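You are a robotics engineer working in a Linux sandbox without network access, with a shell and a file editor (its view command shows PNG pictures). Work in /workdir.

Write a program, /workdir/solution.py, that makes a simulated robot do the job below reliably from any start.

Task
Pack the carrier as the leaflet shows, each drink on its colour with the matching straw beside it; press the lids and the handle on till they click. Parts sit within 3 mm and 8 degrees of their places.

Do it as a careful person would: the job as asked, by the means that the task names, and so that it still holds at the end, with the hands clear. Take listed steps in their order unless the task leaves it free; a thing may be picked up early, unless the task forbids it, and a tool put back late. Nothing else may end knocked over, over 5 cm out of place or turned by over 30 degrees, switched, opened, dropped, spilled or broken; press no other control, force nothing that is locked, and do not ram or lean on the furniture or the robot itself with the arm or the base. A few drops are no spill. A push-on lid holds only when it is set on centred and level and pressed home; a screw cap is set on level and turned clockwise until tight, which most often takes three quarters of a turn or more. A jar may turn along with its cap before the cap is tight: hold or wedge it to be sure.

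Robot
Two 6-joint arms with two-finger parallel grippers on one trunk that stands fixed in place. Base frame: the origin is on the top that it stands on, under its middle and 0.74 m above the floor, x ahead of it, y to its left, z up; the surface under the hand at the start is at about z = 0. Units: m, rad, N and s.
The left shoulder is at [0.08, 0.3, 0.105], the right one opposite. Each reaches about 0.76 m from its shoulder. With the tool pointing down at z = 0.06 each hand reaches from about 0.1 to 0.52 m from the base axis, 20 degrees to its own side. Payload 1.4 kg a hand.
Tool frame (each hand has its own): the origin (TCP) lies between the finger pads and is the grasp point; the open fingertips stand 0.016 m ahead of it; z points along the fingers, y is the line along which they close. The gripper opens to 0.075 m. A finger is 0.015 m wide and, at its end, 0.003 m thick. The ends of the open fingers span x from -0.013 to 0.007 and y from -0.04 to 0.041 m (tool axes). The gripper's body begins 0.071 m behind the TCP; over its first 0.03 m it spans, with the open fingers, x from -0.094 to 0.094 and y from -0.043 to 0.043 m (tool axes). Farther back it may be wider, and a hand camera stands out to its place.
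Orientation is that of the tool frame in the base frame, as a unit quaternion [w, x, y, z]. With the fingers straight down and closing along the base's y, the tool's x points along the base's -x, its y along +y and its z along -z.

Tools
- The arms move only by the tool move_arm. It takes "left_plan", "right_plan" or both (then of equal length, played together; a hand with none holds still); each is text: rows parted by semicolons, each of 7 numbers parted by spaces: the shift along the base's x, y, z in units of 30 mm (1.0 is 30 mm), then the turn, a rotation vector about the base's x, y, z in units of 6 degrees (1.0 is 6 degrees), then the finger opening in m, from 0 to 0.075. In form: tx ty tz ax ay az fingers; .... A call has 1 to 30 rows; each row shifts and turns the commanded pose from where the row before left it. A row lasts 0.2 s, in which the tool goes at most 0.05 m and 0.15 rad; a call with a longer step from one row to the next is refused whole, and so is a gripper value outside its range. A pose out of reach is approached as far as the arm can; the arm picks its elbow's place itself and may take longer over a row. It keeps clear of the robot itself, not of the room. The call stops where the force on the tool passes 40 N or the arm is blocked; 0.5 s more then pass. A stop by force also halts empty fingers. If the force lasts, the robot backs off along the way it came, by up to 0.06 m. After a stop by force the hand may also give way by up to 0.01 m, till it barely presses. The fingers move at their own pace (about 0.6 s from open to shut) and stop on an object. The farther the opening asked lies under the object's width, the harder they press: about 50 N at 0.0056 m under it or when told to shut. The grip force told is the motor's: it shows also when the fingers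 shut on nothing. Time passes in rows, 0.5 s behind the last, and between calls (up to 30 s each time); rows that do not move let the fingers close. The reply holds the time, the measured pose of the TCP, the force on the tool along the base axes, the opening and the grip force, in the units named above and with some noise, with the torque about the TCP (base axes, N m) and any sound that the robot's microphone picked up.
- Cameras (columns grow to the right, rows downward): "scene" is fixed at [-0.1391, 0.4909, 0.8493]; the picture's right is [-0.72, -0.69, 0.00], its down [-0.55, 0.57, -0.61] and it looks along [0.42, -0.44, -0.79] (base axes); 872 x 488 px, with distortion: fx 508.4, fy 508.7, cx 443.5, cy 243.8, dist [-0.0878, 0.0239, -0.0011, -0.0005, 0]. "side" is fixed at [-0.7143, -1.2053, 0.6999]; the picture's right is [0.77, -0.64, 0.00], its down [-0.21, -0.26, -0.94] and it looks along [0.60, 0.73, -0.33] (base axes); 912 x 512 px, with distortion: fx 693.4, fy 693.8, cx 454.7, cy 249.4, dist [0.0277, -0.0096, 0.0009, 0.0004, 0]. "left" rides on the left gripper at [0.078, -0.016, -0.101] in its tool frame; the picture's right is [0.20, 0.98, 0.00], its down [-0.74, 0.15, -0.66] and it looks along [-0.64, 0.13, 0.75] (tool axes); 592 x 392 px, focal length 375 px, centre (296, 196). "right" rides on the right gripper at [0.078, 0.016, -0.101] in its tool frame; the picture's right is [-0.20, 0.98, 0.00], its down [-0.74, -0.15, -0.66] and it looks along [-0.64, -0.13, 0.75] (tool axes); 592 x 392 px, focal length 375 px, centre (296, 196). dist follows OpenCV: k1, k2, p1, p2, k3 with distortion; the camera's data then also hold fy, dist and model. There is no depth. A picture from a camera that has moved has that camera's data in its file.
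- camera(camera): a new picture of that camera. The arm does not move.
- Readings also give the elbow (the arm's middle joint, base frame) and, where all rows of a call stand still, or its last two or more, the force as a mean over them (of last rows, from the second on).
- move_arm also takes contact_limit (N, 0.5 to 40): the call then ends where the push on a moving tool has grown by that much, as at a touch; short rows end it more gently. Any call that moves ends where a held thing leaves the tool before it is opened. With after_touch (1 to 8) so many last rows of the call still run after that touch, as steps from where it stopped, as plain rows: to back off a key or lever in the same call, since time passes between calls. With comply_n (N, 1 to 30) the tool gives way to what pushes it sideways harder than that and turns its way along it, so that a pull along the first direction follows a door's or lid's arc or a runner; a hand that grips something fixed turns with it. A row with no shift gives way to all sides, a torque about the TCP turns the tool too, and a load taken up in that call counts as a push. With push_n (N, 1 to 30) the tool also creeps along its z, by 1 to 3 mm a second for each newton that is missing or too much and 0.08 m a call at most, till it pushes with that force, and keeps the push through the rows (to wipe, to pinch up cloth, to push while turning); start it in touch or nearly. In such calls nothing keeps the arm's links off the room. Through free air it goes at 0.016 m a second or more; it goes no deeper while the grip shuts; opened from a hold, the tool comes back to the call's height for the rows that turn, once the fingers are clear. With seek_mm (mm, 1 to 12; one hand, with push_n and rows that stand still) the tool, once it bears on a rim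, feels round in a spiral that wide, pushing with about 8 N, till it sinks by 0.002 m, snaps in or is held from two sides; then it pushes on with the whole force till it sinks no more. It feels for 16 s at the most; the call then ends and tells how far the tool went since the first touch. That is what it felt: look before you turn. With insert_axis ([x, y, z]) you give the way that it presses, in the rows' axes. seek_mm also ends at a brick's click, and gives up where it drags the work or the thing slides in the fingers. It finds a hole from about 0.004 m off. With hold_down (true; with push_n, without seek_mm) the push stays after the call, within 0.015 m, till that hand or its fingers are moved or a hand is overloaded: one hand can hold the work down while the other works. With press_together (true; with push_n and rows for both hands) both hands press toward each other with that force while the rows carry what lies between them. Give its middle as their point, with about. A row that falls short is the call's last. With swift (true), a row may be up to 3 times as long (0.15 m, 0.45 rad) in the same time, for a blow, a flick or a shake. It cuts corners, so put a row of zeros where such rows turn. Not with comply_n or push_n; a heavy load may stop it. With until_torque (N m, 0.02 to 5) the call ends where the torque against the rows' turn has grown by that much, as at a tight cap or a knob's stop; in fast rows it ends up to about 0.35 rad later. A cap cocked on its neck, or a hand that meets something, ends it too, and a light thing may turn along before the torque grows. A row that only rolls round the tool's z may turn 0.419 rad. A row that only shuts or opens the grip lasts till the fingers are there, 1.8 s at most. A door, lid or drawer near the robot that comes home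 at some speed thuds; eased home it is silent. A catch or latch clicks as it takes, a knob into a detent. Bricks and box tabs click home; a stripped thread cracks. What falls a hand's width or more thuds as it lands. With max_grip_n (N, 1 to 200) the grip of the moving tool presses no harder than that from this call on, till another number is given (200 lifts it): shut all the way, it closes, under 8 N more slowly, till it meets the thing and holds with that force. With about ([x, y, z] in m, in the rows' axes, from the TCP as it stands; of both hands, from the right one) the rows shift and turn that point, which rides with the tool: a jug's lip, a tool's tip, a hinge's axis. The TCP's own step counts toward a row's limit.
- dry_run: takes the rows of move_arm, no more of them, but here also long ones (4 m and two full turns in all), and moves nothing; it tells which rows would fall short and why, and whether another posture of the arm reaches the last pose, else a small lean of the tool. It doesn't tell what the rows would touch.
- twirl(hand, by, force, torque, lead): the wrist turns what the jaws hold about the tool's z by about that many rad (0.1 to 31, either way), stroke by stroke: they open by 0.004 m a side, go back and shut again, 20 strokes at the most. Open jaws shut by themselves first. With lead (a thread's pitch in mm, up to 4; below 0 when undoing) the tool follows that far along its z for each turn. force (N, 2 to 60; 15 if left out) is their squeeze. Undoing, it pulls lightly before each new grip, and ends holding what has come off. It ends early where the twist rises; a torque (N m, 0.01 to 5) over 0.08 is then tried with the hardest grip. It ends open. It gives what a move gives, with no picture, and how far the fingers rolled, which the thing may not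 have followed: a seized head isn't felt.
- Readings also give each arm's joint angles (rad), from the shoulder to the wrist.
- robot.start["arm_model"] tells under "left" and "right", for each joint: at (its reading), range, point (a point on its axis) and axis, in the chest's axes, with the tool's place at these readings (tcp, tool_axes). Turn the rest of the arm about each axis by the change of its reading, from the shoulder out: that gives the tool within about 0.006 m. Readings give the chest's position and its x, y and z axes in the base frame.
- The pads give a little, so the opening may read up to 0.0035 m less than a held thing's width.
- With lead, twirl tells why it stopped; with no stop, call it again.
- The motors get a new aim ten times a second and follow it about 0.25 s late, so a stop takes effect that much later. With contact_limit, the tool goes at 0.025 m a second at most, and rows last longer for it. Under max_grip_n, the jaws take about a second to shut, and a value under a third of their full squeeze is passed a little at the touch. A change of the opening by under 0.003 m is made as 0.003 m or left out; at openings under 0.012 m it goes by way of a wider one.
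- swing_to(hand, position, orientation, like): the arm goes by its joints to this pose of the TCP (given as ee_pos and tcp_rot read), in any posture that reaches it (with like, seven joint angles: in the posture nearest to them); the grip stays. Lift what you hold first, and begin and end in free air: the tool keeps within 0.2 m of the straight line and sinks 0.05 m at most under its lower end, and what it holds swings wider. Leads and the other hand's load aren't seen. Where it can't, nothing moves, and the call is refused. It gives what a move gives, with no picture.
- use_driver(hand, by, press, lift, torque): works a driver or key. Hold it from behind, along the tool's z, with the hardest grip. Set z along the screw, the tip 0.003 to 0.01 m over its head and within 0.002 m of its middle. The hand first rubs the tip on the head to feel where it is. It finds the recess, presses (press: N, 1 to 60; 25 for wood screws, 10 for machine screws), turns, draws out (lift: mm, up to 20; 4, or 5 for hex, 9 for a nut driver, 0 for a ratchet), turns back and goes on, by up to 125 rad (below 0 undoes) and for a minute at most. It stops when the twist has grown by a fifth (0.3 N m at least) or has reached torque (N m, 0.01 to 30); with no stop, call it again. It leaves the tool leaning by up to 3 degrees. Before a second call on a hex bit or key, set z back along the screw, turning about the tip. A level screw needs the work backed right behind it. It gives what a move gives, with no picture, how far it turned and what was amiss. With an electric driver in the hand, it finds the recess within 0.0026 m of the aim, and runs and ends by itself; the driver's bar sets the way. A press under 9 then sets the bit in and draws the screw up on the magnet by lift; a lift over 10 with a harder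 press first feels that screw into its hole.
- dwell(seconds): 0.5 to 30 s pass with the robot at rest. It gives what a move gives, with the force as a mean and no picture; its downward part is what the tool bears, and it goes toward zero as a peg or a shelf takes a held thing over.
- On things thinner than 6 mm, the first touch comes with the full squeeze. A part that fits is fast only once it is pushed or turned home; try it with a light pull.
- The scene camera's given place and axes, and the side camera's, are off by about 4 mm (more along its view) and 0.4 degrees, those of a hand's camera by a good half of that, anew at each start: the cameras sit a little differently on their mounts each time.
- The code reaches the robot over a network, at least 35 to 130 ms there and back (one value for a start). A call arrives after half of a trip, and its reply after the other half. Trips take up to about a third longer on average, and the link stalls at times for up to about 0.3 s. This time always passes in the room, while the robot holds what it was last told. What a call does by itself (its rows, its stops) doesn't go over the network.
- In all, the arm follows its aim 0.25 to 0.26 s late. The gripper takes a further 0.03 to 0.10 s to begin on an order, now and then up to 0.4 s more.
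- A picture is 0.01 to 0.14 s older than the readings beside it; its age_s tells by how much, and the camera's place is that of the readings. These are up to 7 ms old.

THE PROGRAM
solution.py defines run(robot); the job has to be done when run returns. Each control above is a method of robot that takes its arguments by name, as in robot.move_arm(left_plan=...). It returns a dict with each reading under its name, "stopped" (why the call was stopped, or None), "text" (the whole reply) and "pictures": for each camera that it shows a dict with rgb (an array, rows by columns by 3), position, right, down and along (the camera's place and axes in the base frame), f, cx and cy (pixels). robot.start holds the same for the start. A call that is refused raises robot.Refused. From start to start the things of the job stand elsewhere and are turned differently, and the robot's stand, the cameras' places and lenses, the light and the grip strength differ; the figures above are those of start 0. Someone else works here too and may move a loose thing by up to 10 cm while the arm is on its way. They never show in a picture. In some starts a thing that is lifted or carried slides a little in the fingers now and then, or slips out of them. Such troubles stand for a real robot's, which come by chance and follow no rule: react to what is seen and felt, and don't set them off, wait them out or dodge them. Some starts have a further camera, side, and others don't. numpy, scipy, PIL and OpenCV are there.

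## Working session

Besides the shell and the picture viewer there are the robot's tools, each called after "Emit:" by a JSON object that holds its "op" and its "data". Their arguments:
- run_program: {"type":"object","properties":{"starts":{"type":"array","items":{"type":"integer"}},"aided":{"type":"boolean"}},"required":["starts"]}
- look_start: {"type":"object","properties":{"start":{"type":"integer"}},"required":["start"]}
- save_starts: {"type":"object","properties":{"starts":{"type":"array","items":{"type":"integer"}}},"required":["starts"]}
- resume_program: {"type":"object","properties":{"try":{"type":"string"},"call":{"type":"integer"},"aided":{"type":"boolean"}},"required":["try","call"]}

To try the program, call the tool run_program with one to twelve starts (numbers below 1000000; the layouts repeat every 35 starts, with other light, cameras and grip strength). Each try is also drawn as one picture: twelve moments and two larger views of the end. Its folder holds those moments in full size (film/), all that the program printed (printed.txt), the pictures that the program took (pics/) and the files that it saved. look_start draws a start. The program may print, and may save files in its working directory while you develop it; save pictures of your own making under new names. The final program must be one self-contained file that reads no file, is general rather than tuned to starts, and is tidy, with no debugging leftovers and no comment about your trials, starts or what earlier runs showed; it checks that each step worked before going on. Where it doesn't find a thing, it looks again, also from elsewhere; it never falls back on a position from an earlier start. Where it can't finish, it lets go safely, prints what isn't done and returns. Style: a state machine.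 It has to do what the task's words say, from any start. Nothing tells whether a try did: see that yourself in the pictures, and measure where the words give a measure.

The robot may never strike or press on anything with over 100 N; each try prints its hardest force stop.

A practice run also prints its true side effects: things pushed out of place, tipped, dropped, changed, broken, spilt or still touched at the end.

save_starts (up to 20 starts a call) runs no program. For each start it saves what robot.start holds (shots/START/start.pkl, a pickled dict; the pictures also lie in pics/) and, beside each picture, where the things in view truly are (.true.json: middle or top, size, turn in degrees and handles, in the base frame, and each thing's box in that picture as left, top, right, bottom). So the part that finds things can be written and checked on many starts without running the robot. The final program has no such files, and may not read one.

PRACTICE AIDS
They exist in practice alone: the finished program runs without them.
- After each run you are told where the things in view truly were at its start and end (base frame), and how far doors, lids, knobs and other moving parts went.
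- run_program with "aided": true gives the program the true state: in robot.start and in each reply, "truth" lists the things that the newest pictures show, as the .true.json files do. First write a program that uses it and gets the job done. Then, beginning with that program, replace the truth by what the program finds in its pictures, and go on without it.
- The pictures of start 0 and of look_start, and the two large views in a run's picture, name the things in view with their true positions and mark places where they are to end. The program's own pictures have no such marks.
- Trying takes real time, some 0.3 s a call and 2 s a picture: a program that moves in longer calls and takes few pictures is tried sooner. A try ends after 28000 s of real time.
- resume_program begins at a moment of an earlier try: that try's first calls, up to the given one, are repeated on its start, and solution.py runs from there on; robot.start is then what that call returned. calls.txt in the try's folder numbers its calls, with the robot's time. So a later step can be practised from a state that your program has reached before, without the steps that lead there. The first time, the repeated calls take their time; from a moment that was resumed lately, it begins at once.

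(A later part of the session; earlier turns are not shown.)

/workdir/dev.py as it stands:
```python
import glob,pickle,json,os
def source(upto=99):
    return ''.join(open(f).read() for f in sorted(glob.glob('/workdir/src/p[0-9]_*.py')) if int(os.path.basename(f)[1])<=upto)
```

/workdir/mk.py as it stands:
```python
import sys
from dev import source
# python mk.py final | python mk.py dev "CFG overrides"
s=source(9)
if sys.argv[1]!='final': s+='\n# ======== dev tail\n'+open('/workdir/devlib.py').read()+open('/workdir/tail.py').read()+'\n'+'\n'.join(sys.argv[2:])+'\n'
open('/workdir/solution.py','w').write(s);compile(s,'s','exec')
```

```bash
cd /workdir && cat src/p2_parts.py src/p4_arm.py
```

```text
# ---------------------------------------------------------------- the hand and the parts (mm)

OPEN = 0.075
CAMERA_PLACE, CAMERA_ALONG = np.array([0.078, -0.0162, -0.101]), unit(np.array([-0.6427, 0.1332, 0.7544]))
FINGER_CUTS = [(14.9, 6.4, -4.2, 0, 2.8), (2.2, 7.5, -15.9, 0, 2.9), (-12.7, 6.9, -29.2, 0.8, 7.4), (-55.1, 6.8, -66.2, 3.2, 25.2),
               (-71, 7.5, -66, 3.2, 24.8)]
HEEL_CUTS = [(-24, -30, -46, 1, 12), (-49, -30, -95, 3, 24), (-71, -30, -95, 3, 25)]


def camera_mount(side):
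    mirror = [1, 1 if side == "left" else -1, 1]
    along = CAMERA_ALONG * mirror
    right = unit(np.cross(UP, along)) * -1
    return frame(right, np.cross(along, right), along, CAMERA_PLACE * mirror)


def finger(sign, cuts):
    """A piece of a finger, from cuts (z, x near, x far, y inner, y outer)."""
    return Solid([(x, sign * y, z) for z, *xs, inner, outer in cuts for x in xs for y in (inner, outer)], "grey")


def palm(side):
    """Rail, motor, the camera's strut and the camera."""
    y = -16 if side == "left" else 16
    rail = Solid([(x, side_y, z) for x, z in ((-95, -105), (-95, -69), (9, -66), (4, -105)) for side_y in (-45, 45)])
    return [rail, lathe([(33, -100), (33, -190)], at=(-44, 0)),
            block((-20, y - 8, -125), (70, y + 8, -103)), block((60, y - 16, -124), (95, y + 16, -85), 5)]


FINGERS = {sign: [finger(sign, cuts) for cuts in (FINGER_CUTS[:3], FINGER_CUTS[2:])] for sign in (-1, 1)}
HEELS = {sign: finger(sign, HEEL_CUTS) for sign in (-1, 1)}
PALMS = {side: palm(side) for side in JOINT_SIGN}

COLOURS = {"green": (1, 1), "blue": (1, -1), "yellow": (-1, -1), "pink": (-1, 1)}
FLOOR, TRAY = 7.7, 3.0
WELLS = {colour: (61 * x, 43 * y) for colour, (x, y) in COLOURS.items()}
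SOCKETS = {colour: (111 * x, 66 * y) for colour, (x, y) in COLOURS.items()}
RIMS = ([((*at, 26.7), (26.7, 26.7), 26.7) for at in WELLS.values()] + [((*at, 43), (9.1, 9.1), 9.1) for at in SOCKETS.values()]
        + [((107, 0, 22.6), (17.1, 17.1), 17.1), ((0, 0, 24.7), (14.1, 38.1), 5.5)] + [((0, y, 22.8), (9.95, 8.9), 5.2) for y in (-68, 68)])


def ring(middle, half, rounding):
    x, y, z = middle
    points = loop((x, y, 0), np.add(half, 1), rounding + 1)[0] / MM
    return Solid(np.vstack([points, points + z * UP]))


@dataclass(eq=False)
class Grip:
    """A place to hold a part (mm), the axis that the fingers close along, the width there, and how much it is disliked."""
    point: tuple
    axis: np.ndarray
    width: float
    cost: float = 0.0


@dataclass(eq=False)
class Kind:
    """A sort of part. Its frame has the origin under its middle and z up; the first solid is the one searched for."""
    name: str
    solids: list
    grips: list = field(default_factory=list)
    round: bool = True
    squeeze: float = 25.0                        # N
    max_tilt: float = 50 * DEG                   # while carried
    easy_lean: float = 35 * DEG                  # of the hand that holds it
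    depth: float = 0.0                           # how far it goes down into its seat
    droop: float = 0.0                           # how far it can slide down in the fingers and still be held
    press: float = 0.0                           # N to press it home, if it clicks
    crown: float = 0.0                           # the height of a flat top that shut fingertips can press on
    topples: bool = True                         # when it is dropped
    stand: list = field(default_factory=list)    # the sleeves it is handed out in
    rims: dict = field(default_factory=dict)     # level edges that are no part of its silhouette
    marks: dict = field(default_factory=dict)    # points of another colour

    def __post_init__(self):
        self.skin = np.vstack([solid.skin for solid in self.solids])
        self.foot = self.skin[self.skin[:, 2] < 25 * MM]
        fallen = about(Y_AXIS, 90 * DEG)
        self.fallen = pose(-apply(fallen, self.skin)[:, 2].min() * UP) @ fallen


def circles(*rings):
    """Points and outward normals of level circles, each given as (radius, height)."""
    return [np.vstack(column) for column in zip(*(loop((0, 0, z), (r, r), r) for r, z in rings))]


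def drink(colour):
    solids = [lathe([(21.5, 1.1), (26.5, 76)], colour, "plain"), lathe([(26.5, 76), (27, 81.4)]), lathe([(20, 80), (23, 85)])]
    rims = {"plain": circles((26.1, 81.4)), "richer": circles((22.2, 21.2), (24.1, 51.15)), "paler": circles((22.9, 33.6), (24.8, 62.55))}
    return Kind("drink", solids, [Grip((0, 0, 72), Y_AXIS, 52)], squeeze=30, max_tilt=12 * DEG, depth=19 * MM, droop=18 * MM, rims=rims)


def straw(colour):
    return Kind("straw", [lathe([(6, 0), (6, 150)], colour)], [Grip((0, 0, z), Y_AXIS, 12, (z - 70) / 100) for z in (70, 85, 100, 115, 135)],
                squeeze=15, depth=35.3 * MM, stand=[lathe([(9.9, 0.3), (9.9, 30.2)], "grey")])


LID = Kind("lid", [lathe([(29.6, 0), (29.6, 8.3)], "white", "grey"), lathe([(21, 8), (17.8, 22.2)], "white", "grey")],
           [Grip((0, 0, z), Y_AXIS, 39, (z - 25) / 10) for z in (26.3, 28)], easy_lean=28 * DEG, depth=6 * MM, press=32, topples=False,
           rims={"lit face": circles((17.8, 22.2), (29.7, 8.1))})
BOTTLE = Kind("bottle", [lathe([(14, 0), (14, 51), (10.5, 59)], "brown", "plain"), lathe([(9, 59.6), (9, 70.6), (7.8, 71.8)], "white", "grey")],
              [Grip((0, 0, 43), Y_AXIS, 28), Grip((0, 0, 53), Y_AXIS, 28, 0.4), Grip((0, 0, 76), Y_AXIS, 18, 1.4)], depth=15 * MM)
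PACK = Kind("ice pack", [block((-11.2, -35.3, 0), (11.2, 35.3, 70), 5.5, "blue")],
            [Grip((0, 0, z), X_AXIS, 22, (z - 58) / 20) for z in (58, 68)] + [Grip((0, 0, 45), Y_AXIS, 70.6, 4.0)], round=False, depth=17 * MM)
HANDLE = Kind("handle", [block((-9.2, -75, 125), (9.2, 75, 142.5), 5.3, "orange")]
              + [block((-7, y - 6, 0), (7, y + 6, 132), (2, 2, 0), "orange") for y in (-68, 68)],
              [Grip((0, y, 134), X_AXIS, 18, (y / 35) ** 2) for y in (0, -25, 25, -50, 50)] + [Grip((0, y, 134), UP, 17, 1 + (y / 35) ** 2) for y in (0, -30, 30)],
              round=False, squeeze=200, depth=15 * MM, press=34, crown=142.5 * MM,
              stand=[block((-11, y - 10, 0), (11, y + 10, 13)) for y in (-68, 68)])
CARRIER = Kind("carrier", [block((-129, -84, 0), (129, 84, 21.5), (11, 11, 0), "teal", "")] + [ring(*rim) for rim in RIMS], round=False,
               rims={"rim": [np.vstack(column) for column in zip(*(loop(*rim) for rim in RIMS))], "teal": loop((0, 0, 22), (128.6, 83.6), 11)},
               marks={colour: loop((*at, FLOOR), (8, 8), 8)[0] for colour, at in WELLS.items()})


# ---------------------------------------------------------------- driving an arm

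STIFFNESS = np.array([80, 80, 80, 10, 10, 10])
FRICTION_LAG = np.array([0.005, 0.006, 0.004, 0.011, 0.010, 0.008])
LOAD_LAG = np.array([0, 0.002, 0.002, 0, 0, 0])      # more for each N m that a joint bears
LEAST_SLIP = np.array([0.003, 0.004, 0.007, 0.005, 0.003, 0.004])
STEADY_LEAD = np.array([np.inf] * 4 + [0.006, 0.005])      # under which a joint stays stuck while others move
ROW_TIME, ROW_SHIFT, ROW_TURN = 0.2, 0.03, 6 * DEG


def friction_lag(q):
    return FRICTION_LAG + LOAD_LAG * np.abs(weight_torque(q))


class Blocked(Exception):
    """A move was stopped or refused."""


class FellShort(Blocked):
    """The robot went only part of the way, to keep clear of itself or within its reach."""


class Arm:
    """One arm, steered in the joint angles that it reads. Friction keeps each joint behind its aim, so the aim
    leads the goal by that lag in the direction of travel, plus a bias that is learnt as the arm moves."""

    def __init__(self, robot, side):
        self.robot, self.side = robot, side
        model = robot.start["arm_model"][side]
        self.base = np.multiply(model["point"][0], [1, 1, 0]) + robot.start["chest position"]
        self.limits = np.sort((np.array(model["range"])[JOINTS].T - JOINT_ZERO) * JOINT_SIGN[side], axis=0)
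        self.mount = camera_mount(side)
        self.bias = -LOAD_LAG
        self.jaws, self.heard = OPEN, ""
        self.gripped = 0.0      # the least width of a held part
        self.read(robot.start)
        self.aim = self.q.copy()

    def read(self, reply):
        self.reply = reply
        self.q = (np.array(reply[f"{self.side}_joint angles"])[JOINTS] - JOINT_ZERO) * JOINT_SIGN[self.side]
        tool, axes, places = forward(self.q)
        levers = np.cross(axes, tool[:3, 3] - places).T
        miss = reply[f"{self.side}_ee_pos"] - self.base - tool[:3, 3]
        self.q += levers.T @ np.linalg.solve(levers @ levers.T + 0.01 * np.eye(3), miss)
        self.opening = reply[f"{self.side}_opening"]

    def shoot(self):
        picture = self.robot.camera(camera=self.side)["pictures"][self.side]
        camera = frame(picture["right"], picture["down"], picture["along"], picture["position"] - self.base)
        q = backward(camera @ inverse(self.mount))
        if np.isfinite(q).all():
            self.q = q
        return picture

    def send(self, aims, **options):
        """Plays joint aims, one to a row unless that would be too long a step."""
        knots = np.vstack([self.aim, np.clip(aims, self.limits[0] + 0.004, self.limits[1] - 0.004)])
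        tools = forward(knots)[0]
        sizes = np.maximum(norm(np.diff(tools[:, :3, 3], axis=0), axis=1) / 0.045, norm(np.diff(tools[:, :3, :3], axis=0), axis=(1, 2)) / 0.19)
        aims = np.vstack([np.linspace(a, b, int(size) + 2)[1:] for a, b, size in zip(knots, knots[1:], sizes)])
        for first in range(0, len(aims), 30):
            batch = aims[first:first + 30]
            tools = forward(np.vstack([self.aim, batch]))[0]
            shifts = np.diff(tools[:, :3, 3], axis=0) / ROW_SHIFT
            turns = Rotation.from_matrix(tools[1:, :3, :3] @ tools[:-1, :3, :3].swapaxes(1, 2)).as_rotvec() / ROW_TURN
            rows = ";".join(" ".join(f"{number:.5f}" for number in (*row, self.jaws)) for row in np.c_[shifts, turns])
            try:
                reply = self.robot.move_arm(**{f"{self.side}_plan": rows}, **options)
            except self.robot.Refused as refusal:
                raise Blocked(f"the {self.side} arm refused a move: {refusal}") from None
            self.read(reply)
            self.heard += reply["text"]
            self.aim = self.q.copy() if reply["stopped"] else batch[-1]
            if self.opening < self.gripped - 6 * MM:
                self.gripped = 0.0
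                raise Blocked("the part has left the fingers")
            if reply["stopped"]:
                raise Blocked(f"the {self.side} arm {reply['stopped']}")
            if "out of reach" in reply["text"]:
                self.aim_here()
                raise FellShort(f"the {self.side} arm fell short")

    def aim_here(self):
        """Rows are steps from the last aim. Where that is in doubt, this makes the arm's own pose its aim."""
        position, orientation, like = (self.reply[f"{self.side}_{name}"] for name in ("ee_pos", "tcp_rot", "joint angles"))
        self.aim = self.q.copy()
        with contextlib.suppress(self.robot.Refused):
            self.read(self.robot.swing_to(hand=self.side, position=list(position), orientation=list(orientation), like=list(like)))

    def follow(self, path, speed, rest=1):
        """Goes along a path of joint angles, starting and ending gently."""
        knots = np.vstack([self.q, path])
        fine = np.vstack([np.linspace(a, b, 12, endpoint=False) for a, b in zip(knots, knots[1:])] + [knots[-1]])
        tools = forward(fine)[0]
        lengths = np.max([norm(np.diff(tools[:, :3, 3], axis=0), axis=1), 0.2 * norm(np.diff(tools[:, :3, :3], axis=0), axis=(1, 2)),
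                          0.25 * np.abs(np.diff(fine, axis=0)).max(1)], axis=0)
        run = np.r_[0, (lengths + 1e-9).cumsum()]
        count = int(run[-1] / (speed * ROW_TIME)) + 1
        pace = np.convolve(np.ones(count), [1, 1, 1] if count > 2 else [1])
        goals = np.stack([np.interp(pace.cumsum() / pace.sum() * run[-1], run, joint) for joint in fine.T], 1)
        aims, last, lead = [], self.q, self.bias + (self.aim - self.q - self.bias).clip(-STEADY_LEAD, STEADY_LEAD)
        for goal, lag in zip(goals, friction_lag(goals)):
            moving = np.abs(goal - last) > 0.002
            lead = np.where(moving, self.bias + lag * np.sign(goal - last), lead)
            last = np.where(moving, goal, last)
            aims.append(last + lead)
        self.send(np.array(aims + aims[-1:] * rest))

    def creep(self, change):
        """Turns the joints with a non-zero change by about that much, and learns from how far they went."""
        goal, way = self.q + change, np.sign(change)
        lag = friction_lag(goal) * way
        aim = goal + self.bias + lag
        aim = np.where((aim - self.aim) * way > LEAST_SLIP, aim, self.aim + LEAST_SLIP * way)
        self.send(aim[None])
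        slipped = (self.q - goal + change) * way > 0.002
        self.bias += 0.3 * slipped * (aim - self.q - lag - self.bias).clip(-0.012, 0.012)

    def relax(self):
        """Takes the strain off the joints where they are."""
        with contextlib.suppress(FellShort):
            self.send(np.linspace(self.aim, self.q + self.bias, int(np.abs(self.aim - self.q).max() / 0.02) + 2)[1:])

    def set_jaws(self, opening, force=200):
        self.jaws, self.gripped = float(np.clip(opening, 0, OPEN)), 0.0
        with contextlib.suppress(FellShort):
            self.send(self.aim[None], max_grip_n=force)
```

```bash
cd /workdir && python mk.py dev "MAX_REC=25" && wc -l solution.py
```

```text
2185 solution.py
```

Emit:
{"op": "run_program", "data": {"starts": [139,146], "aided": true}}

```text
start 139: the program ran to its end; ended at 994 s after 596 calls; force stops 0; side effects: none; picture: runs/035_start139/film.png
truly, at the start (base frame, m): cup carrier middle [0.319, 0.194, 0.022], turned 175.0 degrees; jelly drink middle [0.203, 0.52, 0.046], turned -109.0 degrees; wide straw middle [0.47, -0.085, 0.078], turned -90.0 degrees; jelly drink middle [0.321, 0.601, 0.046], turned -109.0 degrees; wide straw middle [0.47, 0.005, 0.078], turned -90.0 degrees; jelly drink middle [0.284, 0.492, 0.046], turned -109.0 degrees; wide straw middle [0.47, -0.13, 0.078], turned -90.0 degrees; jelly drink middle [0.241, 0.629, 0.046], turned -109.0 degrees; wide straw middle [0.47, -0.04, 0.078], turned -90.0 degrees; tall ice pack middle [0.411, 0.57, 0.038], turned -109.0 degrees; syrup bottle middle [0.374, 0.461, 0.039], turned -109.0 degrees; drink lid middle [0.265, -0.007, 0.014], turned -90.0 degrees; drink lid middle [0.265, -0.095, 0.014], turned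 -90.0 degrees; drink lid middle [0.36, -0.007, 0.014], turned -90.0 degrees; drink lid middle [0.36, -0.095, 0.014], turned -90.0 degrees; carrier handle middle [0.38, -0.18, 0.074], turned -90.0 degrees
truly, at the end (base frame, m): cup carrier middle [0.319, 0.194, 0.022], turned 175.0 degrees; jelly drink middle [0.376, 0.147, 0.05], turned 172.0 degrees; wide straw middle [0.424, 0.118, 0.082], turned -50.0 degrees; jelly drink middle [0.253, 0.157, 0.05], turned 172.0 degrees; wide straw middle [0.203, 0.137, 0.082], turned -109.0 degrees; jelly drink middle [0.383, 0.232, 0.05], turned -143.0 degrees; wide straw middle [0.436, 0.25, 0.082], turned -94.0 degrees; jelly drink middle [0.261, 0.243, 0.05], turned 171.0 degrees; wide straw middle [0.215, 0.269, 0.082], turned -64.0 degrees; tall ice pack middle [0.318, 0.195, 0.042], turned 175.0 degrees; syrup bottle middle [0.213, 0.204, 0.043], turned 142.0 degrees; drink lid middle [0.376, 0.147, 0.097], turned -82.0 degrees; drink lid middle [0.261, 0.243, 0.097], turned -49.0 degrees; drink lid middle [0.383, 0.232, 0.097], turned -84.0 degrees; drink lid middle [0.253, 0.157, 0.097], turned -140.0 degrees; carrier handle middle [0.319, 0.194, 0.078], turned -5.0 degrees
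handle: set down, to be taken up another way
done 15 calls 596 looks 176

start 146: the program ran to its end; ended at 879 s after 541 calls; force stops 0; side effects: none; picture: runs/035_start146/film.png
truly, at the start (base frame, m): cup carrier middle [0.352, -0.038, 0.022], turned -93.0 degrees; jelly drink middle [0.23, 0.217, 0.046], turned -94.0 degrees; wide straw middle [0.47, -0.335, 0.078], turned -90.0 degrees; jelly drink middle [0.323, 0.326, 0.046], turned -94.0 degrees; wide straw middle [0.47, -0.245, 0.078], turned -90.0 degrees; jelly drink middle [0.315, 0.211, 0.046], turned -94.0 degrees; wide straw middle [0.47, -0.38, 0.078], turned -90.0 degrees; jelly drink middle [0.238, 0.332, 0.046], turned -94.0 degrees; wide straw middle [0.47, -0.29, 0.078], turned -90.0 degrees; tall ice pack middle [0.418, 0.319, 0.038], turned -94.0 degrees; syrup bottle middle [0.41, 0.204, 0.039], turned -94.0 degrees; drink lid middle [0.265, -0.257, 0.014], turned -90.0 degrees; drink lid middle [0.265, -0.345, 0.014], turned -90.0 degrees; drink lid middle [0.36, -0.257, 0.014], turned -90.0 degrees; drink lid middle [0.36, -0.345, 0.014], turned -90.0 degrees; carrier handle middle [0.38, -0.43, 0.074], turned -90.0 degrees
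truly, at the end (base frame, m): cup carrier middle [0.353, -0.038, 0.022], turned -93.0 degrees; jelly drink middle [0.399, 0.022, 0.05], turned -127.0 degrees; wide straw middle [0.425, 0.069, 0.082], turned -49.0 degrees; jelly drink middle [0.391, -0.1, 0.05], turned -143.0 degrees; wide straw middle [0.412, -0.152, 0.082], turned 53.0 degrees; jelly drink middle [0.312, 0.026, 0.05], turned -112.0 degrees; wide straw middle [0.293, 0.076, 0.082], turned -19.0 degrees; jelly drink middle [0.305, -0.095, 0.05], turned 168.0 degrees; wide straw middle [0.28, -0.145, 0.082], turned -33.0 degrees; tall ice pack middle [0.352, -0.037, 0.042], turned -93.0 degrees; syrup bottle middle [0.346, -0.146, 0.043], turned -112.0 degrees; drink lid middle [0.391, -0.1, 0.097], turned -78.0 degrees; drink lid middle [0.312, 0.026, 0.097], turned -63.0 degrees; drink lid middle [0.399, 0.022, 0.097], turned -34.0 degrees; drink lid middle [0.305, -0.095, 0.097], turned -77.0 degrees; carrier handle middle [0.353, -0.038, 0.078], turned -94.0 degrees
blue drink: the part has left the fingers
done 15 calls 541 looks 142
```

```bash
cd /workdir && cat tail.py && cat devlib.py | head -120 && ls runs/035_start146 && grep -n -i "lid" runs/035_start146/log.txt | head -40
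```

```text
import os,sys,traceback,types
STOP_STEP=99;MAX_REC=4;RESUME=None;HOOK=lambda *a:0
class Spy:
    def __init__(s,robot):
        s.r=robot;s.Refused=robot.Refused;s.start=robot.start;s.n=0;s.truth=[];s.t=0;s.calls=[];s.F=0
    def __getattr__(s,k):
        f=getattr(s.r,k)
        def g(**kw):
            s.n+=1;r=f(**kw)
            if 'time' in r:s.t=r['time']
            if r.get('pictures'):s.truth=r.get('truth') or [];s.pic=r['pictures']
            if k!='camera':
                s.F=np.array(r[(kw.get('hand') or next(x for x in kw if x.endswith('_plan'))[:-5])+'_wrist_force'])
                ex=[l for l in r['text'].split('\n') if l.strip() and 'stops so far' not in l and not l.split(':')[0].replace('left_','').replace('right_','') in('time','ee_pos','tcp_rot','wrist_force','mean force','wrist_torque','opening','gripper_force','joint angles','elbow','head pan, tilt','chest position','chest axes') and 'joints allow' not in l]
                if ex or r['stopped']:LOG('   TEXT',r['stopped'],ex)
            return r
        return g
_lf=None
def LOG(*a):
    global _lf
    if _lf is None:_lf=open('log.txt','w')
    _lf.write(' '.join(str(x) for x in a)+'\n');_lf.flush()
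class Pk(pickle.Pickler):
    def persistent_id(s,o):
        if isinstance(o,Spy):return 'robot'
        if isinstance(o,Kind):return 'kind:'+o.name+':'+str(o.solids[0].colour)
        if isinstance(o,type) and o.__name__ in OWN:return 'cls:'+o.__name__
OWN=('Job','Task','Thing','Arm','Belief','Pilot','Plan','Grip','Solid','Seat')
def save(job,name,**kw):
    with open(name,'wb') as f:Pk(f).dump(dict(job=job,**kw))
def load(name,robot=None):
    K={'kind:'+t.kind.name+':'+str(t.kind.solids[0].colour):t.kind for t in leaflet()[0]}
    class U(pickle.Unpickler):
        def persistent_load(s,p):return robot if p=='robot' else globals()[p[4:]] if p.startswith('cls:') else K[p]
    return U(open(name,'rb')).load()
Pk.reducer_override=lambda s,o:(_new,(type(o),),o.__dict__) if type(o).__name__ in OWN and not isinstance(o,type) else NotImplemented
import copyreg;_new=copyreg.__newobj__
def run(robot):
    spy=Spy(robot);os.makedirs('ov',exist_ok=True);os.makedirs('st',exist_ok=True);state=State.RAISE
    if RESUME:
        LOG('resume')
        d=load(RESUME,spy);job=d['job'];state=State[d['state']];spy.n=d['n']
    else: job=Job(spy)
    b=job.belief;_look=Belief.look;trace_absorb(LOG)
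    def rel(t,h):
        x,y=nearest(b,t,spy.truth),nearest(b,h,spy.truth)
        return None if x[0] is None or y[0] is None else (x[1]-y[1])*1000
    def look(s,arm):
        t0=time.process_time();_shoot=arm.shoot
        def shoot():
            p=_shoot();del arm.shoot;save(job,'st/look%03d.pkl'%(s.looks+1),side=arm.side,pic={k:v for k,v in p.items()},truth=spy.truth,n=spy.n);return p
        arm.shoot=shoot;v=_look(s,arm);cv2.imwrite('ov/%03d.jpg'%s.looks,overlay(s,arm,v),[1,92]);o=''
        if job.part is not None and job.part.local is not None:
            x,e=nearest(b,job.part,spy.truth);o='part %s seen %d'%(job.part.name,job.part.seen_at==s.looks)
            if x:o+=' true %s tilt %s yaw %s err-vs-host %s'%(np.array(x['centre'])*1000,x['tilt'],x['yaw'],rel(job.part,job.task.seat.host))
            if job.part.parent is not None:
                L=inverse(b.where(job.goal))@b.where(job.part);o+=' | off %s tilt %.1f doubt %s'%(L[:3,3]*1000,b.offset(job.part,job.goal)[2]/DEG,b.doubt(job.part,job.goal.host)[:3]*1000)
        LOG('  look',s.looks,arm.side,'%.1fs'%(time.process_time()-t0),o,'missing',[t.name for t in s.known() if t.missing],'unknown',sum(t.local is None for t in s.things));return v
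    Belief.look=look
    _sight=Belief.sight
    def sight(s,view,arm,t):
        w0=inverse(s.where(t.parent))@s.where(t);_sight(s,view,arm,t);d=twist_of(inverse(w0)@inverse(s.where(t.parent))@s.where(t))
        if t.sightings>3 and (norm(d[:3])>4*MM or norm(d[3:5])>3*DEG):LOG('  SHIFT',t.name,'held' if isinstance(t.parent,Arm) else 'seat' if t.parent else 'table',d[:3]*1000,d[3:]/DEG)
    Belief.sight=sight
    _settle=Pilot.settle
    def settle(s,arm,tool,point,scale,*a,**k):
        n=spy.n;e0=s.error(arm,tool,point);r=_settle(s,arm,tool,point,scale,*a,**k);e=s.error(arm,tool,point)
        LOG('  settle %d steps'%(spy.n-n),e0[:3]*1000,e0[3:]/DEG,'->',e[:3]*1000,e[3:]/DEG,'%.1f'%r);return r
    Pilot.settle=settle
    _send=Arm.send
    def send(a,aims,**k):
        q0=a.q.copy()
        try:_send(a,aims,**k)
        finally:
            spy.calls.append(dict(n=spy.n,side=a.side,q0=q0,q=a.q.copy(),aim=a.aim.copy(),rows=len(aims),F=spy.F,op=a.opening,state=cur[0]))
            if cur[0] in('TOUCH','PRESS','INSERT','LIFT','RELEASE','WITHDRAW'):LOG('   send',len(aims),'tcp',b.where(a)[:3,3]*1000,'lag',(a.aim-a.q)*1000,'F',spy.F,'op %.1f'%(a.opening*1000))
    Arm.send=send;cur=['']
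    def wrap(st):
        f=getattr(Job,'on_'+st.name.lower())
        def g(s):
            cur[0]=st.name;save(job,'st/%04d_%s.pkl'%(spy.n,st.name),state=st.name,n=spy.n);HOOK(s,st,spy)
            LOG(st.name,'call',spy.n,'t %.0f'%spy.t,(s.task.name+' '+s.arm.side+' lean %.0f grip %s %s op %.1f'%(np.degrees(np.arctan2(-s.plan.hold[2,0],-s.plan.hold[2,2])),s.plan.grip and s.plan.grip.point,'' if s.goal is s.task.seat else 'SPOT',s.arm.opening*1000)) if s.task and s.plan else '')
            if st is State.APPROACH and s.task.step>STOP_STEP:return State.DONE
            return f(s)
        setattr(Job,'on_'+st.name.lower(),g)
    for st in State:
        if st is not State.DONE:wrap(st)
    _sb=Job.setback
    def sb(s,why,*a):LOG('SETBACK',why);return _sb(s,why,*a)
    Job.setback=sb
    _r=Job.on_recover;cnt=[0]
    def rec(s):
        cnt[0]+=1
        return State.DONE if cnt[0]>MAX_REC else _r(s)
    Job.on_recover=rec
    try:job.run(state)
    except Exception:LOG(traceback.format_exc());print(traceback.format_exc()[-600:])
    pickle.dump(spy.calls,open('calls.pkl','wb'));print('done',sum(job.done(t) for t in job.tasks),'calls',spy.n,'looks',b.looks)
# dev helpers; exec'd after source()
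import pickle,json,time
np.set_printoptions(precision=1,suppress=True,linewidth=200)
def all_things():
    T=[Thing('carrier',CARRIER)]
    T+=[Thing(c+' drink',drink(c)) for c in COLOURS]+[Thing('lid %d'%k,LID) for k in range(4)]
    T+=[Thing('bottle',BOTTLE),Thing('ice pack',PACK)]+[Thing(c+' straw',straw(c)) for c in COLOURS]+[Thing('handle',HANDLE)]
    return T
TN={'carrier':'cup carrier','drink':'jelly drink','lid':'drink lid','bottle':'syrup bottle','ice pack':'tall ice pack','straw':'wide straw','handle':'carrier handle'}
def mid(b,t):
    c=np.vstack([s.corners for s in t.kind.solids]);return apply(b.where(t),((c.min(0)+c.max(0))/2)[None])[0]
def nearest(b,t,TH):
    c=[x for x in TH if x['name']==TN[t.kind.name]]
    if not c:return None,None
    m=mid(b,t);x=min(c,key=lambda x:norm(m-x['centre']));return x,m-x['centre']
def overlay(b,arm,view,scale=1):
    im=np.clip(view.rgb[...,::-1],0,255).astype(np.uint8).copy()
    im=cv2.resize(im,None,fx=scale,fy=scale,interpolation=cv2.INTER_CUBIC)
    for t in b.known():
        w=inverse(b.camera(arm))@b.where(t)
        e=outline(view,t.solids,t.kind.rims,w,b.seen_from(arm,[t]))
        col=(0,0,255) if t.missing else (0,255,0) if t.seen_at==b.looks else (255,255,0)
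        for p in view.project(e.points): 
            x,y=np.rint((p+.5)*scale-.5).astype(int);im[y,x]=col
            if scale>1: im[y:y+2,x:x+2]=col
    return im
def trace_absorb(out=print):
    _a=Belief.absorb
    def absorb(s,arm,node,found):
        exp,rates=s.relative(arm,node);soft=np.eye(6);I=soft@found.information
        d=twist_of(inverse(exp)@found.where);pull=soft@found.pull+I@d;C=rates@s.covariance@rates.T
        Ci=np.linalg.pinv(I,rcond=1e-9);nis=pull@Ci@np.linalg.solve(np.eye(6)+I@C,pull)
        _a(s,arm,node,found)
        out('    ',getattr(node,'name','fingers'),'n',found.count,'sup %.2f'%found.support,'nis %.0f'%nis,d[:3]*1000,d[3:]/DEG)
    Belief.absorb=absorb
calls.pkl
calls.txt
film
film.png
log.txt
ov
pics
printed.txt
solution.py
st
53:     lid 1 n 143 sup 1.00 nis 0 [-4.  -2.7 -0. ] [ 0.1 -0.  -0. ]
54:     lid 2 n 151 sup 0.94 nis 0 [-3.8  1.8 -0.3] [ 0.2  0.  -0. ]
55:     lid 3 n 152 sup 0.82 nis 1 [-21.3  10.7   0. ] [ 0.2  0.  -0.1]
60:     lid 1 n 125 sup 0.92 nis 1 [ 1.7 -0.8  0.2] [-0.  -0.1  0.1]
61:     lid 2 n 132 sup 0.86 nis 1 [ 0.4 -0.2 -0.2] [-0.  -0.1 -0. ]
62:     lid 3 n 144 sup 0.82 nis 0 [ 0.1  0.1 -0.2] [-0.  -0.1 -0. ]
64:     lid 4 n 134 sup 0.87 nis 1 [-4.4  0.  -0.2] [-0.1 -0.1 -0. ]
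71:     lid 1 n 147 sup 0.96 nis 1 [0.3 0.  0. ] [ 0.1 -0.1  0. ]
72:     lid 2 n 146 sup 0.86 nis 0 [0.2 0.1 0.1] [ 0. -0.  0.]
73:     lid 3 n 24 sup 0.83 nis 5 [ 0.2 -0.1 -0.1] [ 0.1  0.1 -0. ]
74:     lid 4 n 149 sup 0.87 nis 1 [0.  0.1 0.1] [ 0.  -0.1  0. ]
82:     lid 1 n 30 sup 1.00 nis 2 [ 0.1 -0.4  0.1] [-0.1 -0.  -0. ]
83:     lid 2 n 154 sup 1.00 nis 1 [-0.  -0.1 -0. ] [ 0.  -0.1 -0. ]
84:     lid 3 n 84 sup 0.83 nis 1 [-0.2  0.   0.1] [0.1 0.  0. ]
85:     lid 4 n 38 sup 1.00 nis 3 [-0.1 -0.   0.2] [-0.1  0.   0. ]
186:     lid 1 n 140 sup 0.93 nis 0 [ 0.2 -0.1 -0.3] [-0.1  0.   0. ]
187:     lid 2 n 154 sup 0.94 nis 0 [ 0.3 -0.  -0.3] [-0.1 -0.   0. ]
196:     lid 1 n 112 sup 0.89 nis 1 [ 0.3 -0.1 -0.1] [-0.1  0.   0. ]
197:     lid 2 n 157 sup 0.93 nis 1 [ 0.3  0.  -0.2] [-0.1  0.1  0. ]
209:     lid 1 n 84 sup 0.89 nis 2 [-0.5 -0.1 -0.3] [-0.1  0.  -0. ]
210:     lid 2 n 160 sup 0.91 nis 1 [-0.2 -0.1 -0.2] [-0.1  0.  -0. ]
220:     lid 1 n 136 sup 0.93 nis 0 [-0.1 -0.1  0.1] [-0. -0. -0.]
221:     lid 2 n 149 sup 0.94 nis 0 [ 0.1 -0.1  0. ] [-0. -0.  0.]
261:     lid 2 n 69 sup 0.81 nis 1 [-0.  -0.1  0.1] [-0.  0. -0.]
267:     lid 2 n 58 sup 0.88 nis 1 [-0.  -0.   0.1] [-0.1  0.  -0. ]
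278:     lid 2 n 41 sup 1.00 nis 2 [ 0.2  0.1 -0. ] [-0. -0.  0.]
289:     lid 2 n 96 sup 0.88 nis 1 [ 0.3 -0.1  0.2] [-0.  0.  0.]
339:     lid 3 n 143 sup 0.88 nis 0 [ 0.1 -0.  -0.2] [-0.  -0.1 -0. ]
340:     lid 4 n 133 sup 0.86 nis 1 [-0.  -0.1 -0.1] [-0.1 -0.   0. ]
350:     lid 3 n 145 sup 0.88 nis 0 [ 0.2 -0.1  0.1] [-0.1 -0.   0. ]
351:     lid 4 n 125 sup 0.83 nis 0 [ 0.2 -0.1  0.1] [-0. -0.  0.]
365:     lid 3 n 146 sup 0.90 nis 1 [ 0.4 -0.  -0.3] [-0.1 -0.1  0. ]
366:     lid 4 n 123 sup 0.85 nis 1 [ 0.2 -0.1 -0.3] [-0.1 -0.   0. ]
380:     lid 1 n 54 sup 0.91 nis 2 [ 0.1 -0.1  0.2] [-0.  0.  0.]
381:     lid 2 n 100 sup 0.88 nis 1 [ 0.  -0.2  0.1] [-0.  0.  0.]
382:     lid 3 n 140 sup 0.89 nis 0 [ 0.1 -0.1 -0. ] [-0. -0.  0.]
383:     lid 4 n 128 sup 0.88 nis 0 [ 0.  -0.1  0. ] [-0.  0.  0.]
392:APPROACH call 162 t 266 lid of the pink drink right lean 22 grip (0, 0, 28)  op 74.9
394:     lid 1 n 177 sup 0.93 nis 1 [ 0.5 -0.4  0.2] [-0.1 -0.1  0. ]
395:     lid 2 n 165 sup 0.93 nis 0 [ 0.2 -0.2 -0.1] [-0.  -0.1  0. ]
```

```bash
cd /workdir && cat src/p6_plan.py
```

```text
# ---------------------------------------------------------------- planning

LEAFLET_FOOT, LEAFLET_LEAN, BACK_WALL = 0.515, 30 * DEG, 0.70
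TALLEST = 0.16
STRAIGHTEST_ELBOW = 0.44
CAMERA_KEEP_OFF, WRIST_KEEP_OFF = 0.078, 0.025      # from the axes of the upper arm and of the base
JOINT_WEIGHTS = np.array([0.35, 0.35, 0.35, 0.2, 0.2, 0.12])
BACK_OFF, JAW_ROOM = 0.06, 0.02
HOVER = 0.014       # over a seat's rim at the end of a carry
PARKED = {"left": np.array([55, -20, 95, 45, 0, 0]) * DEG, "right": np.array([-55, -20, 95, 45, 0, 0]) * DEG}


def room_gap(points):
    """Distance from the leaflet, which leans behind the work, and from the wall."""
    x, z = points[..., 0], points[..., 2]
    return np.minimum((LEAFLET_FOOT - x) * np.cos(LEAFLET_LEAN) + z * np.sin(LEAFLET_LEAN), BACK_WALL - x)


def spheres(centres, radii):
    """Points on the skin of spheres."""
    ways = unit(BALL.skin[::3])
    return (centres[:, None] + np.reshape(radii, (-1, 1, 1)) * ways).reshape(-1, 3)


class Space:
    """What one arm has to keep clear of, as things stand; an arm that is ignored counts as parked.
    On its ways it also keeps over `floor`, and leaves room for the held part to droop."""

    def __init__(self, belief, arm, opening, held=None, ignore=(), floor=0.0, droop=0.0, ground=TRAY * MM):
        self.belief, self.arm, self.floor = belief, arm, floor
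        self.base = belief.base(arm)
        self.limits = arm.limits + belief.part(arm, OFFSET)
        self.limits[0, 2] = STRAIGHTEST_ELBOW
        self.bodies = hand_bodies(arm.side, opening)
        self.held = None if held is None else inverse(belief.where(arm)) @ belief.where(held)
        self.max_tilt = held.kind.max_tilt if held else np.pi
        if held:
            self.bodies += [(solid, self.held) for solid in held.kind.solids]
            self.bodies += [(held.kind.solids[0], self.held @ pose(-droop * UP))] * (droop > 0)
        corners = [apply(local, solid.corners[::len(solid.corners) // 30 + 1]) for solid, local in self.bodies]
        self.corners = np.vstack(corners)
        self.table = np.repeat([0.02 if solid in PALMS[arm.side] else ground for solid, _ in self.bodies], [len(part) for part in corners])
        large = [spheres(np.linspace((0, 0, 0), (0, 0, 0.6), 25), 0.04), spheres(np.linspace(arm.base - 0.08 * UP, arm.base + 0.04 * UP, 4), 0.063)]
        small = [apply(where, solid.skin) for solid, where in belief.empty_stands]
        for thing in belief.known():
            if thing is not held and thing.parent is not arm:
                solids = thing.kind.stand * thing.in_stand if thing in ignore else thing.solids
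                small += [apply(belief.where(thing), solid.skin) for solid in solids]
        for other in belief.arms:
            if other is not arm:
                q = PARKED[other.side] if other in ignore else belief.joints(other)
                large.append(spheres(apply(belief.base(other), link_spheres(q)), LINK_RADII + 0.02))
                large += [apply(belief.base(other) @ forward(q)[0] @ where, solid.skin + 0.02 * unit(solid.skin - solid.middle))
                          for solid, where in hand_bodies(other.side, other.opening)]
        small, large = np.vstack([np.zeros((1, 3)), *small]), np.vstack(large)
        points = np.vstack([small[thinned(small, 7 * MM)], large[thinned(large, 20 * MM)]])
        self.obstacles = cKDTree(points[points[:, 2] > 0.012])

    def joints(self, tools):
        return backward(inverse(self.base) @ tools)

    def tools(self, q):
        return self.base @ forward(q)[0]

    def play(self, q):
        """Distance from the nearest joint limit; negative out of reach."""
        return np.nan_to_num(np.minimum(q - self.limits[0], self.limits[1] - q).min(-1), nan=-1.0)

    def height(self, q):
        """The height of the lowest point of the hand and its load."""
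        return apply(self.tools(q), self.corners)[..., 2].min(-1)

    def own_gap(self, q):
        """Distance from the postures in which the robot falls short: the hand's camera at the upper arm, or the wrist over the base."""
        tools, _, places = forward(self.belief.readings(self.arm, q))
        shoulder, elbow, swivel = places[:, 1], places[:, 2], places[:, 4]
        camera = norm(np.linspace(shoulder, elbow, 14, axis=1) - apply(tools, self.arm.mount[None, :3, 3]), axis=2).min(1)
        return np.minimum(camera - CAMERA_KEEP_OFF, (swivel * unit(shoulder)).sum(1) - WRIST_KEEP_OFF)

    def clearance(self, q, far=0.025):
        """Distance from the nearest obstacle, up to `far`, for a list of postures."""
        if len(q) > 200:
            return np.concatenate([self.clearance(q[k:k + 200], far) for k in range(0, len(q), 200)])
        tools, links = self.tools(q), apply(self.base, link_spheres(q))[:, 7:]
        gaps = self.obstacles.query(links, distance_upper_bound=LINK_RADII.max() + far)[0]
        result = (np.minimum(np.minimum(gaps, room_gap(links)), links[..., 2]) - LINK_RADII[7:]).min(1, initial=far)
        corners = apply(tools, self.corners)
        result = np.min([result, self.own_gap(q), np.minimum(corners[..., 2] - self.table, room_gap(corners)).min(1)], axis=0)
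        for solid, local in self.bodies:
            where = tools @ local
            middles = cKDTree(apply(where, solid.middle[None])[:, 0])
            pairs = middles.sparse_distance_matrix(self.obstacles, solid.radius + far, output_type="ndarray")
            rows = pairs["i"]
            points = np.einsum("ni,nij->nj", self.obstacles.data[pairs["j"]] - where[rows, :3, 3], where[rows, :3, :3])
            near = (np.abs(points - solid.middle) < np.ptp(solid.corners, axis=0) / 2 + far).all(1)
            np.minimum.at(result, rows[near], solid.gap(points[near]))
        return result

    def effort(self, tools, least=2.5 * MM):
        """The cost of passing through poses (..., stage, 4, 4); infinite where one is out of reach or too tight."""
        q = self.joints(tools)
        play = self.play(q).min(-1)
        usable = play > 0.05
        gap = np.full(play.shape, -1.0)
        if usable.any():
            gap[usable] = self.clearance(q[usable].reshape(-1, 6), 0.016).reshape(usable.sum(), -1).min(1)
        strain = np.nan_to_num(0.3 * q[..., 0, 4] ** 2 + 0.08 * q[..., 0, 5] ** 2 + 2 * (0.9 - q[..., 2].min(-1)).clip(0) ** 2)
        return np.where(gap > least, 3 * (1 - gap / 0.016).clip(0) ** 2 + 2 * (1 - play / 0.2).clip(0) ** 2 + strain, np.inf)

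    def levelled(self, q):
        """The postures, changed where need be so that a part that is held upright isn't tilted too far."""
        if self.held is None or (self.belief.where(self.arm) @ self.held)[2, 2] < np.cos(self.max_tilt + 20 * DEG):
            return q
        parts = self.tools(q) @ self.held
        excess = (np.arccos(parts[:, 2, 2].clip(-1, 1)) - 0.6 * self.max_tilt).clip(0)
        parts[:, :3, :3] = pose(turn=unit(np.cross(parts[:, :3, 2], UP)) * excess[:, None])[:, :3, :3] @ parts[:, :3, :3]
        return self.joints(parts @ inverse(self.held))

    def route(self, start, goal):
        """Via points from one posture to another, with as wide a margin as can be found; None if there is no way."""
        if self.play(goal) < 0 or self.clearance(goal[None])[0] < 0:
            return None
        for margin, rounds in ((0.022, 4), (0.014, 5), (0.008, 8)):
            via = Road(self, np.array([start, goal]), margin).search(rounds)
            if via is not None:
                return via
        return None

    def viewpoints(self, targets, weights, distances, shuns=None):
        """Postures from which the camera sees much of the weighted target points, best first."""
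        count, weights = 12000, weights / weights.sum()
        aims = targets[RANDOM.choice(len(targets), count, p=weights)]
        height, bearing = RANDOM.uniform(20 * DEG, 88 * DEG, count), RANDOM.uniform(0, 2 * np.pi, count)
        along = -np.c_[np.cos(height) * np.cos(bearing), np.cos(height) * np.sin(bearing), np.sin(height)]
        right = unit(np.cross(along, RANDOM.normal(size=(count, 3))))
        cameras = frame(right, np.cross(along, right), along, aims - along * RANDOM.uniform(*distances, (count, 1))) @ about(X_AXIS, -12 * DEG)
        q = self.joints(cameras @ inverse(self.arm.mount))
        usable = np.nonzero((self.play(q) > 0.1) & (np.abs(q[:, 4]) < 1.0) & (np.abs(q[:, 0]) < 1.7))[0]
        usable = usable[self.height(q[usable]) > self.floor + 0.02][:600]
        if not len(usable):
            return []
        usable = usable[self.clearance(q[usable]) > 0.024]
        q, cameras = q[usable], cameras[usable]
        seen = apply(inverse(cameras), targets)
        across, down = np.moveaxis(seen[..., :2] / seen[..., 2:].clip(0.01), -1, 0)
        framed = (np.abs(across) < 0.7) & (down > -0.45) & ((down < -0.17) | (np.abs(across) < 0.2) & (down < 0.3))
        framed &= norm(seen, axis=2) < 1.3 * distances[1]
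        worth = 1 / (1 + norm((q - self.belief.joints(self.arm)) * JOINT_WEIGHTS, axis=1))
        if shuns is not None:
            worth *= 0.3 + norm(np.cross(unit(targets.mean(0) - cameras[:, :3, 3]), shuns), axis=1) ** 2
        best = np.argsort(-(framed @ weights) * worth)[:25]
        bodies = self.belief.bodies([self.arm])
        shown = np.array([(framed[k] & ~hidden(targets + 0.02 * unit(cameras[k, :3, 3] - targets), bodies, 0.0, eye=cameras[k, :3, 3])) @ weights
                          for k in best])
        return [(shown[k] * worth[best[k]], q[best[k]]) for k in np.argsort(-shown * worth[best]) if shown[k] > 0]


def joint_distance(a, b):
    return norm((a - b) * JOINT_WEIGHTS, axis=-1)


class Road:
    """The search for a way between two postures: a tree grows from each end, mostly upward, until the two can be joined.
    The margin shrinks near an end that is itself tighter."""

    def __init__(self, space, ends, margin):
        self.space, self.ends, self.margin = space, ends, margin
        self.end_tools, self.end_gaps, self.end_heights = space.tools(ends), space.clearance(ends), space.height(ends)
        self.least_upright = -1.0
        if space.held is not None:
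            tilt = np.arccos((self.end_tools @ space.held)[:, 2, 2].clip(-1, 1)).max()
            self.least_upright = np.cos(min(np.pi, max(space.max_tilt, tilt + 3 * DEG)))

    def free(self, q):
        tools = self.space.tools(q)
        away = norm(tools[:, None, :3, 3] - self.end_tools[:, :3, 3], axis=2) + 0.05 * norm(q[:, None] - self.ends, axis=2)
        needed = np.minimum(self.margin, (self.end_gaps - 2 * MM + 5 * self.margin * away).min(1))
        upright = self.space.held is None or (tools @ self.space.held)[:, 2, 2] >= self.least_upright
        high = self.space.height(q) >= np.minimum(self.space.floor, (self.end_heights - 3 * MM + 0.4 * away).min(1))
        return upright & high & (self.space.clearance(q, self.margin) >= needed)

    def open(self, starts, stops):
        """Which straight ways are free; checked ever more finely while they still seem so."""
        result, pieces = np.ones(len(starts), bool), joint_distance(starts, stops) / 0.009
        for count in 2 ** np.arange(1, 9):
            rows = np.nonzero(result & (pieces > count / 2))[0]
            if len(rows):
                q = starts[rows, None] + (np.arange(1, count, 2) / count)[:, None] * (stops - starts)[rows, None]
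                result[rows] = self.free(q.reshape(-1, 6)).reshape(len(rows), -1).all(1)
        return result

    def grow(self, paths, aim):
        """Adds paths that go one step farther than those there are."""
        parents = [paths[k] for k in RANDOM.integers(len(paths), size=150) * (RANDOM.random(150) < 0.8)]
        tips = np.array([path[-1] for path in parents])
        size, lift, share = RANDOM.random((3, len(tips), 1))
        q = tips + size * (RANDOM.normal(size=tips.shape) * 0.03 / JOINT_WEIGHTS - 0.6 * lift * np.eye(6)[1] + share ** 3 * (aim - tips))
        q = self.space.levelled(q)
        rows = np.nonzero(self.space.play(q) > min(0.04, self.space.play(self.ends).min()))[0]
        rows = rows[self.free(q[rows])][:40] if len(rows) else rows
        paths += [np.vstack([parents[k], q[k]]) for k in rows[self.open(tips[rows], q[rows])]]

    def search(self, rounds):
        trees, tried = [[end[None]] for end in self.ends], np.zeros((1, 1), bool)
        for _ in range(rounds):
            out, back = (np.array([path[-1] for path in paths]) for paths in trees)
            costs = [np.array([(joint_distance(path[1:], path[:-1]) + 0.02).sum() for path in paths]) for paths in trees]
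            totals = np.add.outer(*costs) + joint_distance(out[:, None], back)
            tried = np.pad(tried, [(0, len(out) - tried.shape[0]), (0, len(back) - tried.shape[1])])
            order = np.argsort(totals, axis=None)
            order = order[~tried.flat[order]]
            order = order[np.unique((np.linspace(0, 1, 120) ** 2 * (len(order) - 1)).astype(int))] if len(order) else order
            for first in range(0, len(order), 15):
                a, b = np.unravel_index(order[first:first + 15], totals.shape)
                tried[a, b] = True
                for k in np.nonzero(self.open(out[a], back[b]))[0]:
                    return self.shortened(np.vstack([trees[0][a[k]], trees[1][b[k]][::-1]]))
            for paths, aim in zip(trees, self.ends[::-1]):
                self.grow(paths, aim)
        return None

    def shortened(self, path):
        """The via points that can't be left out."""
        via, here = [], 0
        while here < len(path) - 1:
            ahead = path[here + 2:]
            here += 1 + np.nonzero(np.r_[True, self.open(np.broadcast_to(path[here], ahead.shape), ahead)])[0][-1]
            via.append(path[here])
        return np.array(via)


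def holds(kind, shallow):
    """All ways to hold a part: (tool pose in the part, grip, cost). Shallow ones keep the fingertips off the table under a fallen part."""
    result = []
    signs, backs = (1,) if kind.round else (1, -1), (0, 5, 8, 11, 13.5) if shallow else (0,)
    for grip, sign, angle, back in itertools.product(kind.grips, signs, np.arange(-180, 180, 7.5) * DEG, backs):
        y = sign * grip.axis
        z = -UP if abs(y[2]) < 0.5 else X_AXIS
        tool = frame(np.cross(y, z), y, z, np.multiply(grip.point, MM)) @ about(Y_AXIS, -angle) @ pose(-back * MM * UP)
        gaps = (solid.gap(apply(inverse(tool @ where), kind.skin)).min() for solid, where in hand_bodies("left", jaw_room(grip)))
        if tool[2, 2] < 0.2 and min(gaps) > 0.5 * MM:
            lean = np.arccos(-tool[2, 2])
            result.append((tool, grip, grip.cost + 0.4 * back + (lean / kind.easy_lean) ** 2 * (2 if tool[2, 0] > 0 else 1)))
    return result


def jaw_room(grip):
    """The opening with which the fingers go round a part."""
    return min(OPEN, grip.width * MM + JAW_ROOM)


def spins(kind):
    return about(UP, np.arange(0, 360, 15 if kind.round else 180) * DEG)


def lift_height(thing):
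    return 0.02 + thing.kind.droop + (thing.kind.depth if thing.kind.stand or isinstance(thing.parent, Thing) else 0.005)


def pick_stages(tools, lift):
    """The poses that a hand passes through to take a part at the tool poses given."""
    return np.stack([tools, tools @ pose(-BACK_OFF * UP), tools @ pose(-BACK_OFF / 2 * UP), pose(lift * UP) @ tools], -3)


@dataclass
class Plan:
    """Who takes a part, how (the tool's pose in the part's frame) and where to. With no grip, the shut fingers only press on it."""
    arm: Arm
    hold: np.ndarray
    grip: Grip
    goal: Seat

    @property
    def opening(self):
        return jaw_room(self.grip) if self.grip else 0.0


def best_push(belief, thing, seat, whim=0.0):
    """The most upright way to set the shut fingertips on top of a part; None if there is none."""
    tip, near, far = np.array(FINGER_CUTS[0][:3]) * MM
    leans = np.arange(-40, 41, 5) * DEG
    edges = np.outer(np.where(leans > 0, near, far), X_AXIS) + tip * UP
    tools = pose(thing.kind.crown * UP) @ about(UP, np.arange(0, 360, 10) * DEG)[:, None] @ about(Y_AXIS, np.pi - leans) @ pose(-edges)
    stages = pose(np.outer([0, BACK_OFF / 2], UP)) @ (belief.where(thing) @ tools)[:, :, None]
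    costs = np.array([Space(belief, arm, 0.0, ignore=[thing, *belief.arms]).effort(stages) for arm in belief.arms])
    costs += (leans / (20 * DEG)) ** 2 + whim * RANDOM.random(costs.shape)
    k, *tool = np.unravel_index(costs.argmin(), costs.shape)
    return Plan(belief.arms[k], tools[tuple(tool)], None, seat) if np.isfinite(costs.min()) else None


def free_spots(belief, thing):
    """Poses in which a part could stand on a tray, among the places that other parts have left."""
    places = np.array([other.home.local[:3, 3] for other in belief.things if other.home and not other.kind.stand]).reshape(-1, 3)
    first, second = np.nonzero(np.triu(norm(places[:, None] - places, axis=2) < 0.14))
    places = (places[first] + places[second]) / 2
    if not len(places):
        return np.zeros((0, 4, 4))
    turns = about(UP, np.arange(0, 180, 180 if thing.kind.round else 15) * DEG)
    spots = (pose(places[thinned(places, 0.02)])[:, None] @ turns).reshape(-1, 4, 4)
    on_tray = cKDTree(places[:, :2]).query(apply(spots, thing.kind.foot)[..., :2])[0].max(1) < 0.034
    others = Space(belief, belief.arms[0], OPEN, ignore=[thing, *belief.arms]).obstacles
    return spots[on_tray & (others.query(apply(spots, thing.kind.skin))[0].min(1) > 0.02)]


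def best_plan(belief, thing, seat, whim=0.0):
    """The best way to bring a part to its seat, or to a spot from which a better grip can; None if there is none.
    `whim` varies the choice."""
    kind = thing.kind
    choices = [(arm, *hold) for arm in belief.arms for hold in holds(kind, belief.lies(thing))]
    tools, dislike = (np.array([choice[column] for choice in choices]) for column in (1, 3))
    dislike = dislike + whim * RANDOM.random(len(choices))

    def efforts(poses, wanted, lift, room, ground=TRAY * MM):
        result = np.full((len(choices), len(poses)), np.inf)
        for arm, grip in itertools.product(belief.arms, kind.grips):
            rows = wanted & [choice[0] is arm and choice[2] is grip for choice in choices]
            if rows.any():
                space = Space(belief, arm, min(OPEN, grip.width * MM + room), ignore=[thing, *belief.arms], ground=ground)
                result[rows] = space.effort(pick_stages(poses @ tools[rows, None], lift))
        return result

    everyone = np.ones(len(choices), bool)
    turns = spins(kind) if kind.round else np.eye(4)[None]
    lowest = apply(belief.where(thing), kind.skin)[:, 2].min()
    picks = efforts(belief.where(thing) @ turns, everyone, lift_height(thing), JAW_ROOM, lowest.clip(-TRAY * MM, TRAY * MM))
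    takes = dislike + picks.min(1)
    puts = efforts(belief.where(seat) @ spins(kind), everyone, kind.depth + kind.droop + HOVER, JAW_ROOM / 2).min(1)
    totals, goals = (takes + puts)[:, None], [seat]
    detour, pardon = (30, 0) if kind.stand else (1.5, 0.7)     # a part that needs a stand is set down only if it must be
    spots = free_spots(belief, thing) if totals.min() > detour + 1 and thing.parent is None else []
    if len(spots):
        relays = efforts((spots[:, None] @ spins(kind)).reshape(-1, 4, 4), np.isfinite(takes) | np.isfinite(puts), lift_height(thing), JAW_ROOM)
        relays = relays.reshape(len(choices), len(spots), -1).min(2)
        totals = np.c_[totals, detour + (takes - pardon * dislike)[:, None] + relays + ((dislike + puts)[:, None] + relays).min(0)]
        goals += [Seat(None, spot, FLAT_DEPTH) for spot in spots]
    if not np.isfinite(totals).any():
        return None
    row, column = np.unravel_index(totals.argmin(), totals.shape)
    return Plan(choices[row][0], turns[picks[row].argmin()] @ tools[row], choices[row][2], goals[column])
```

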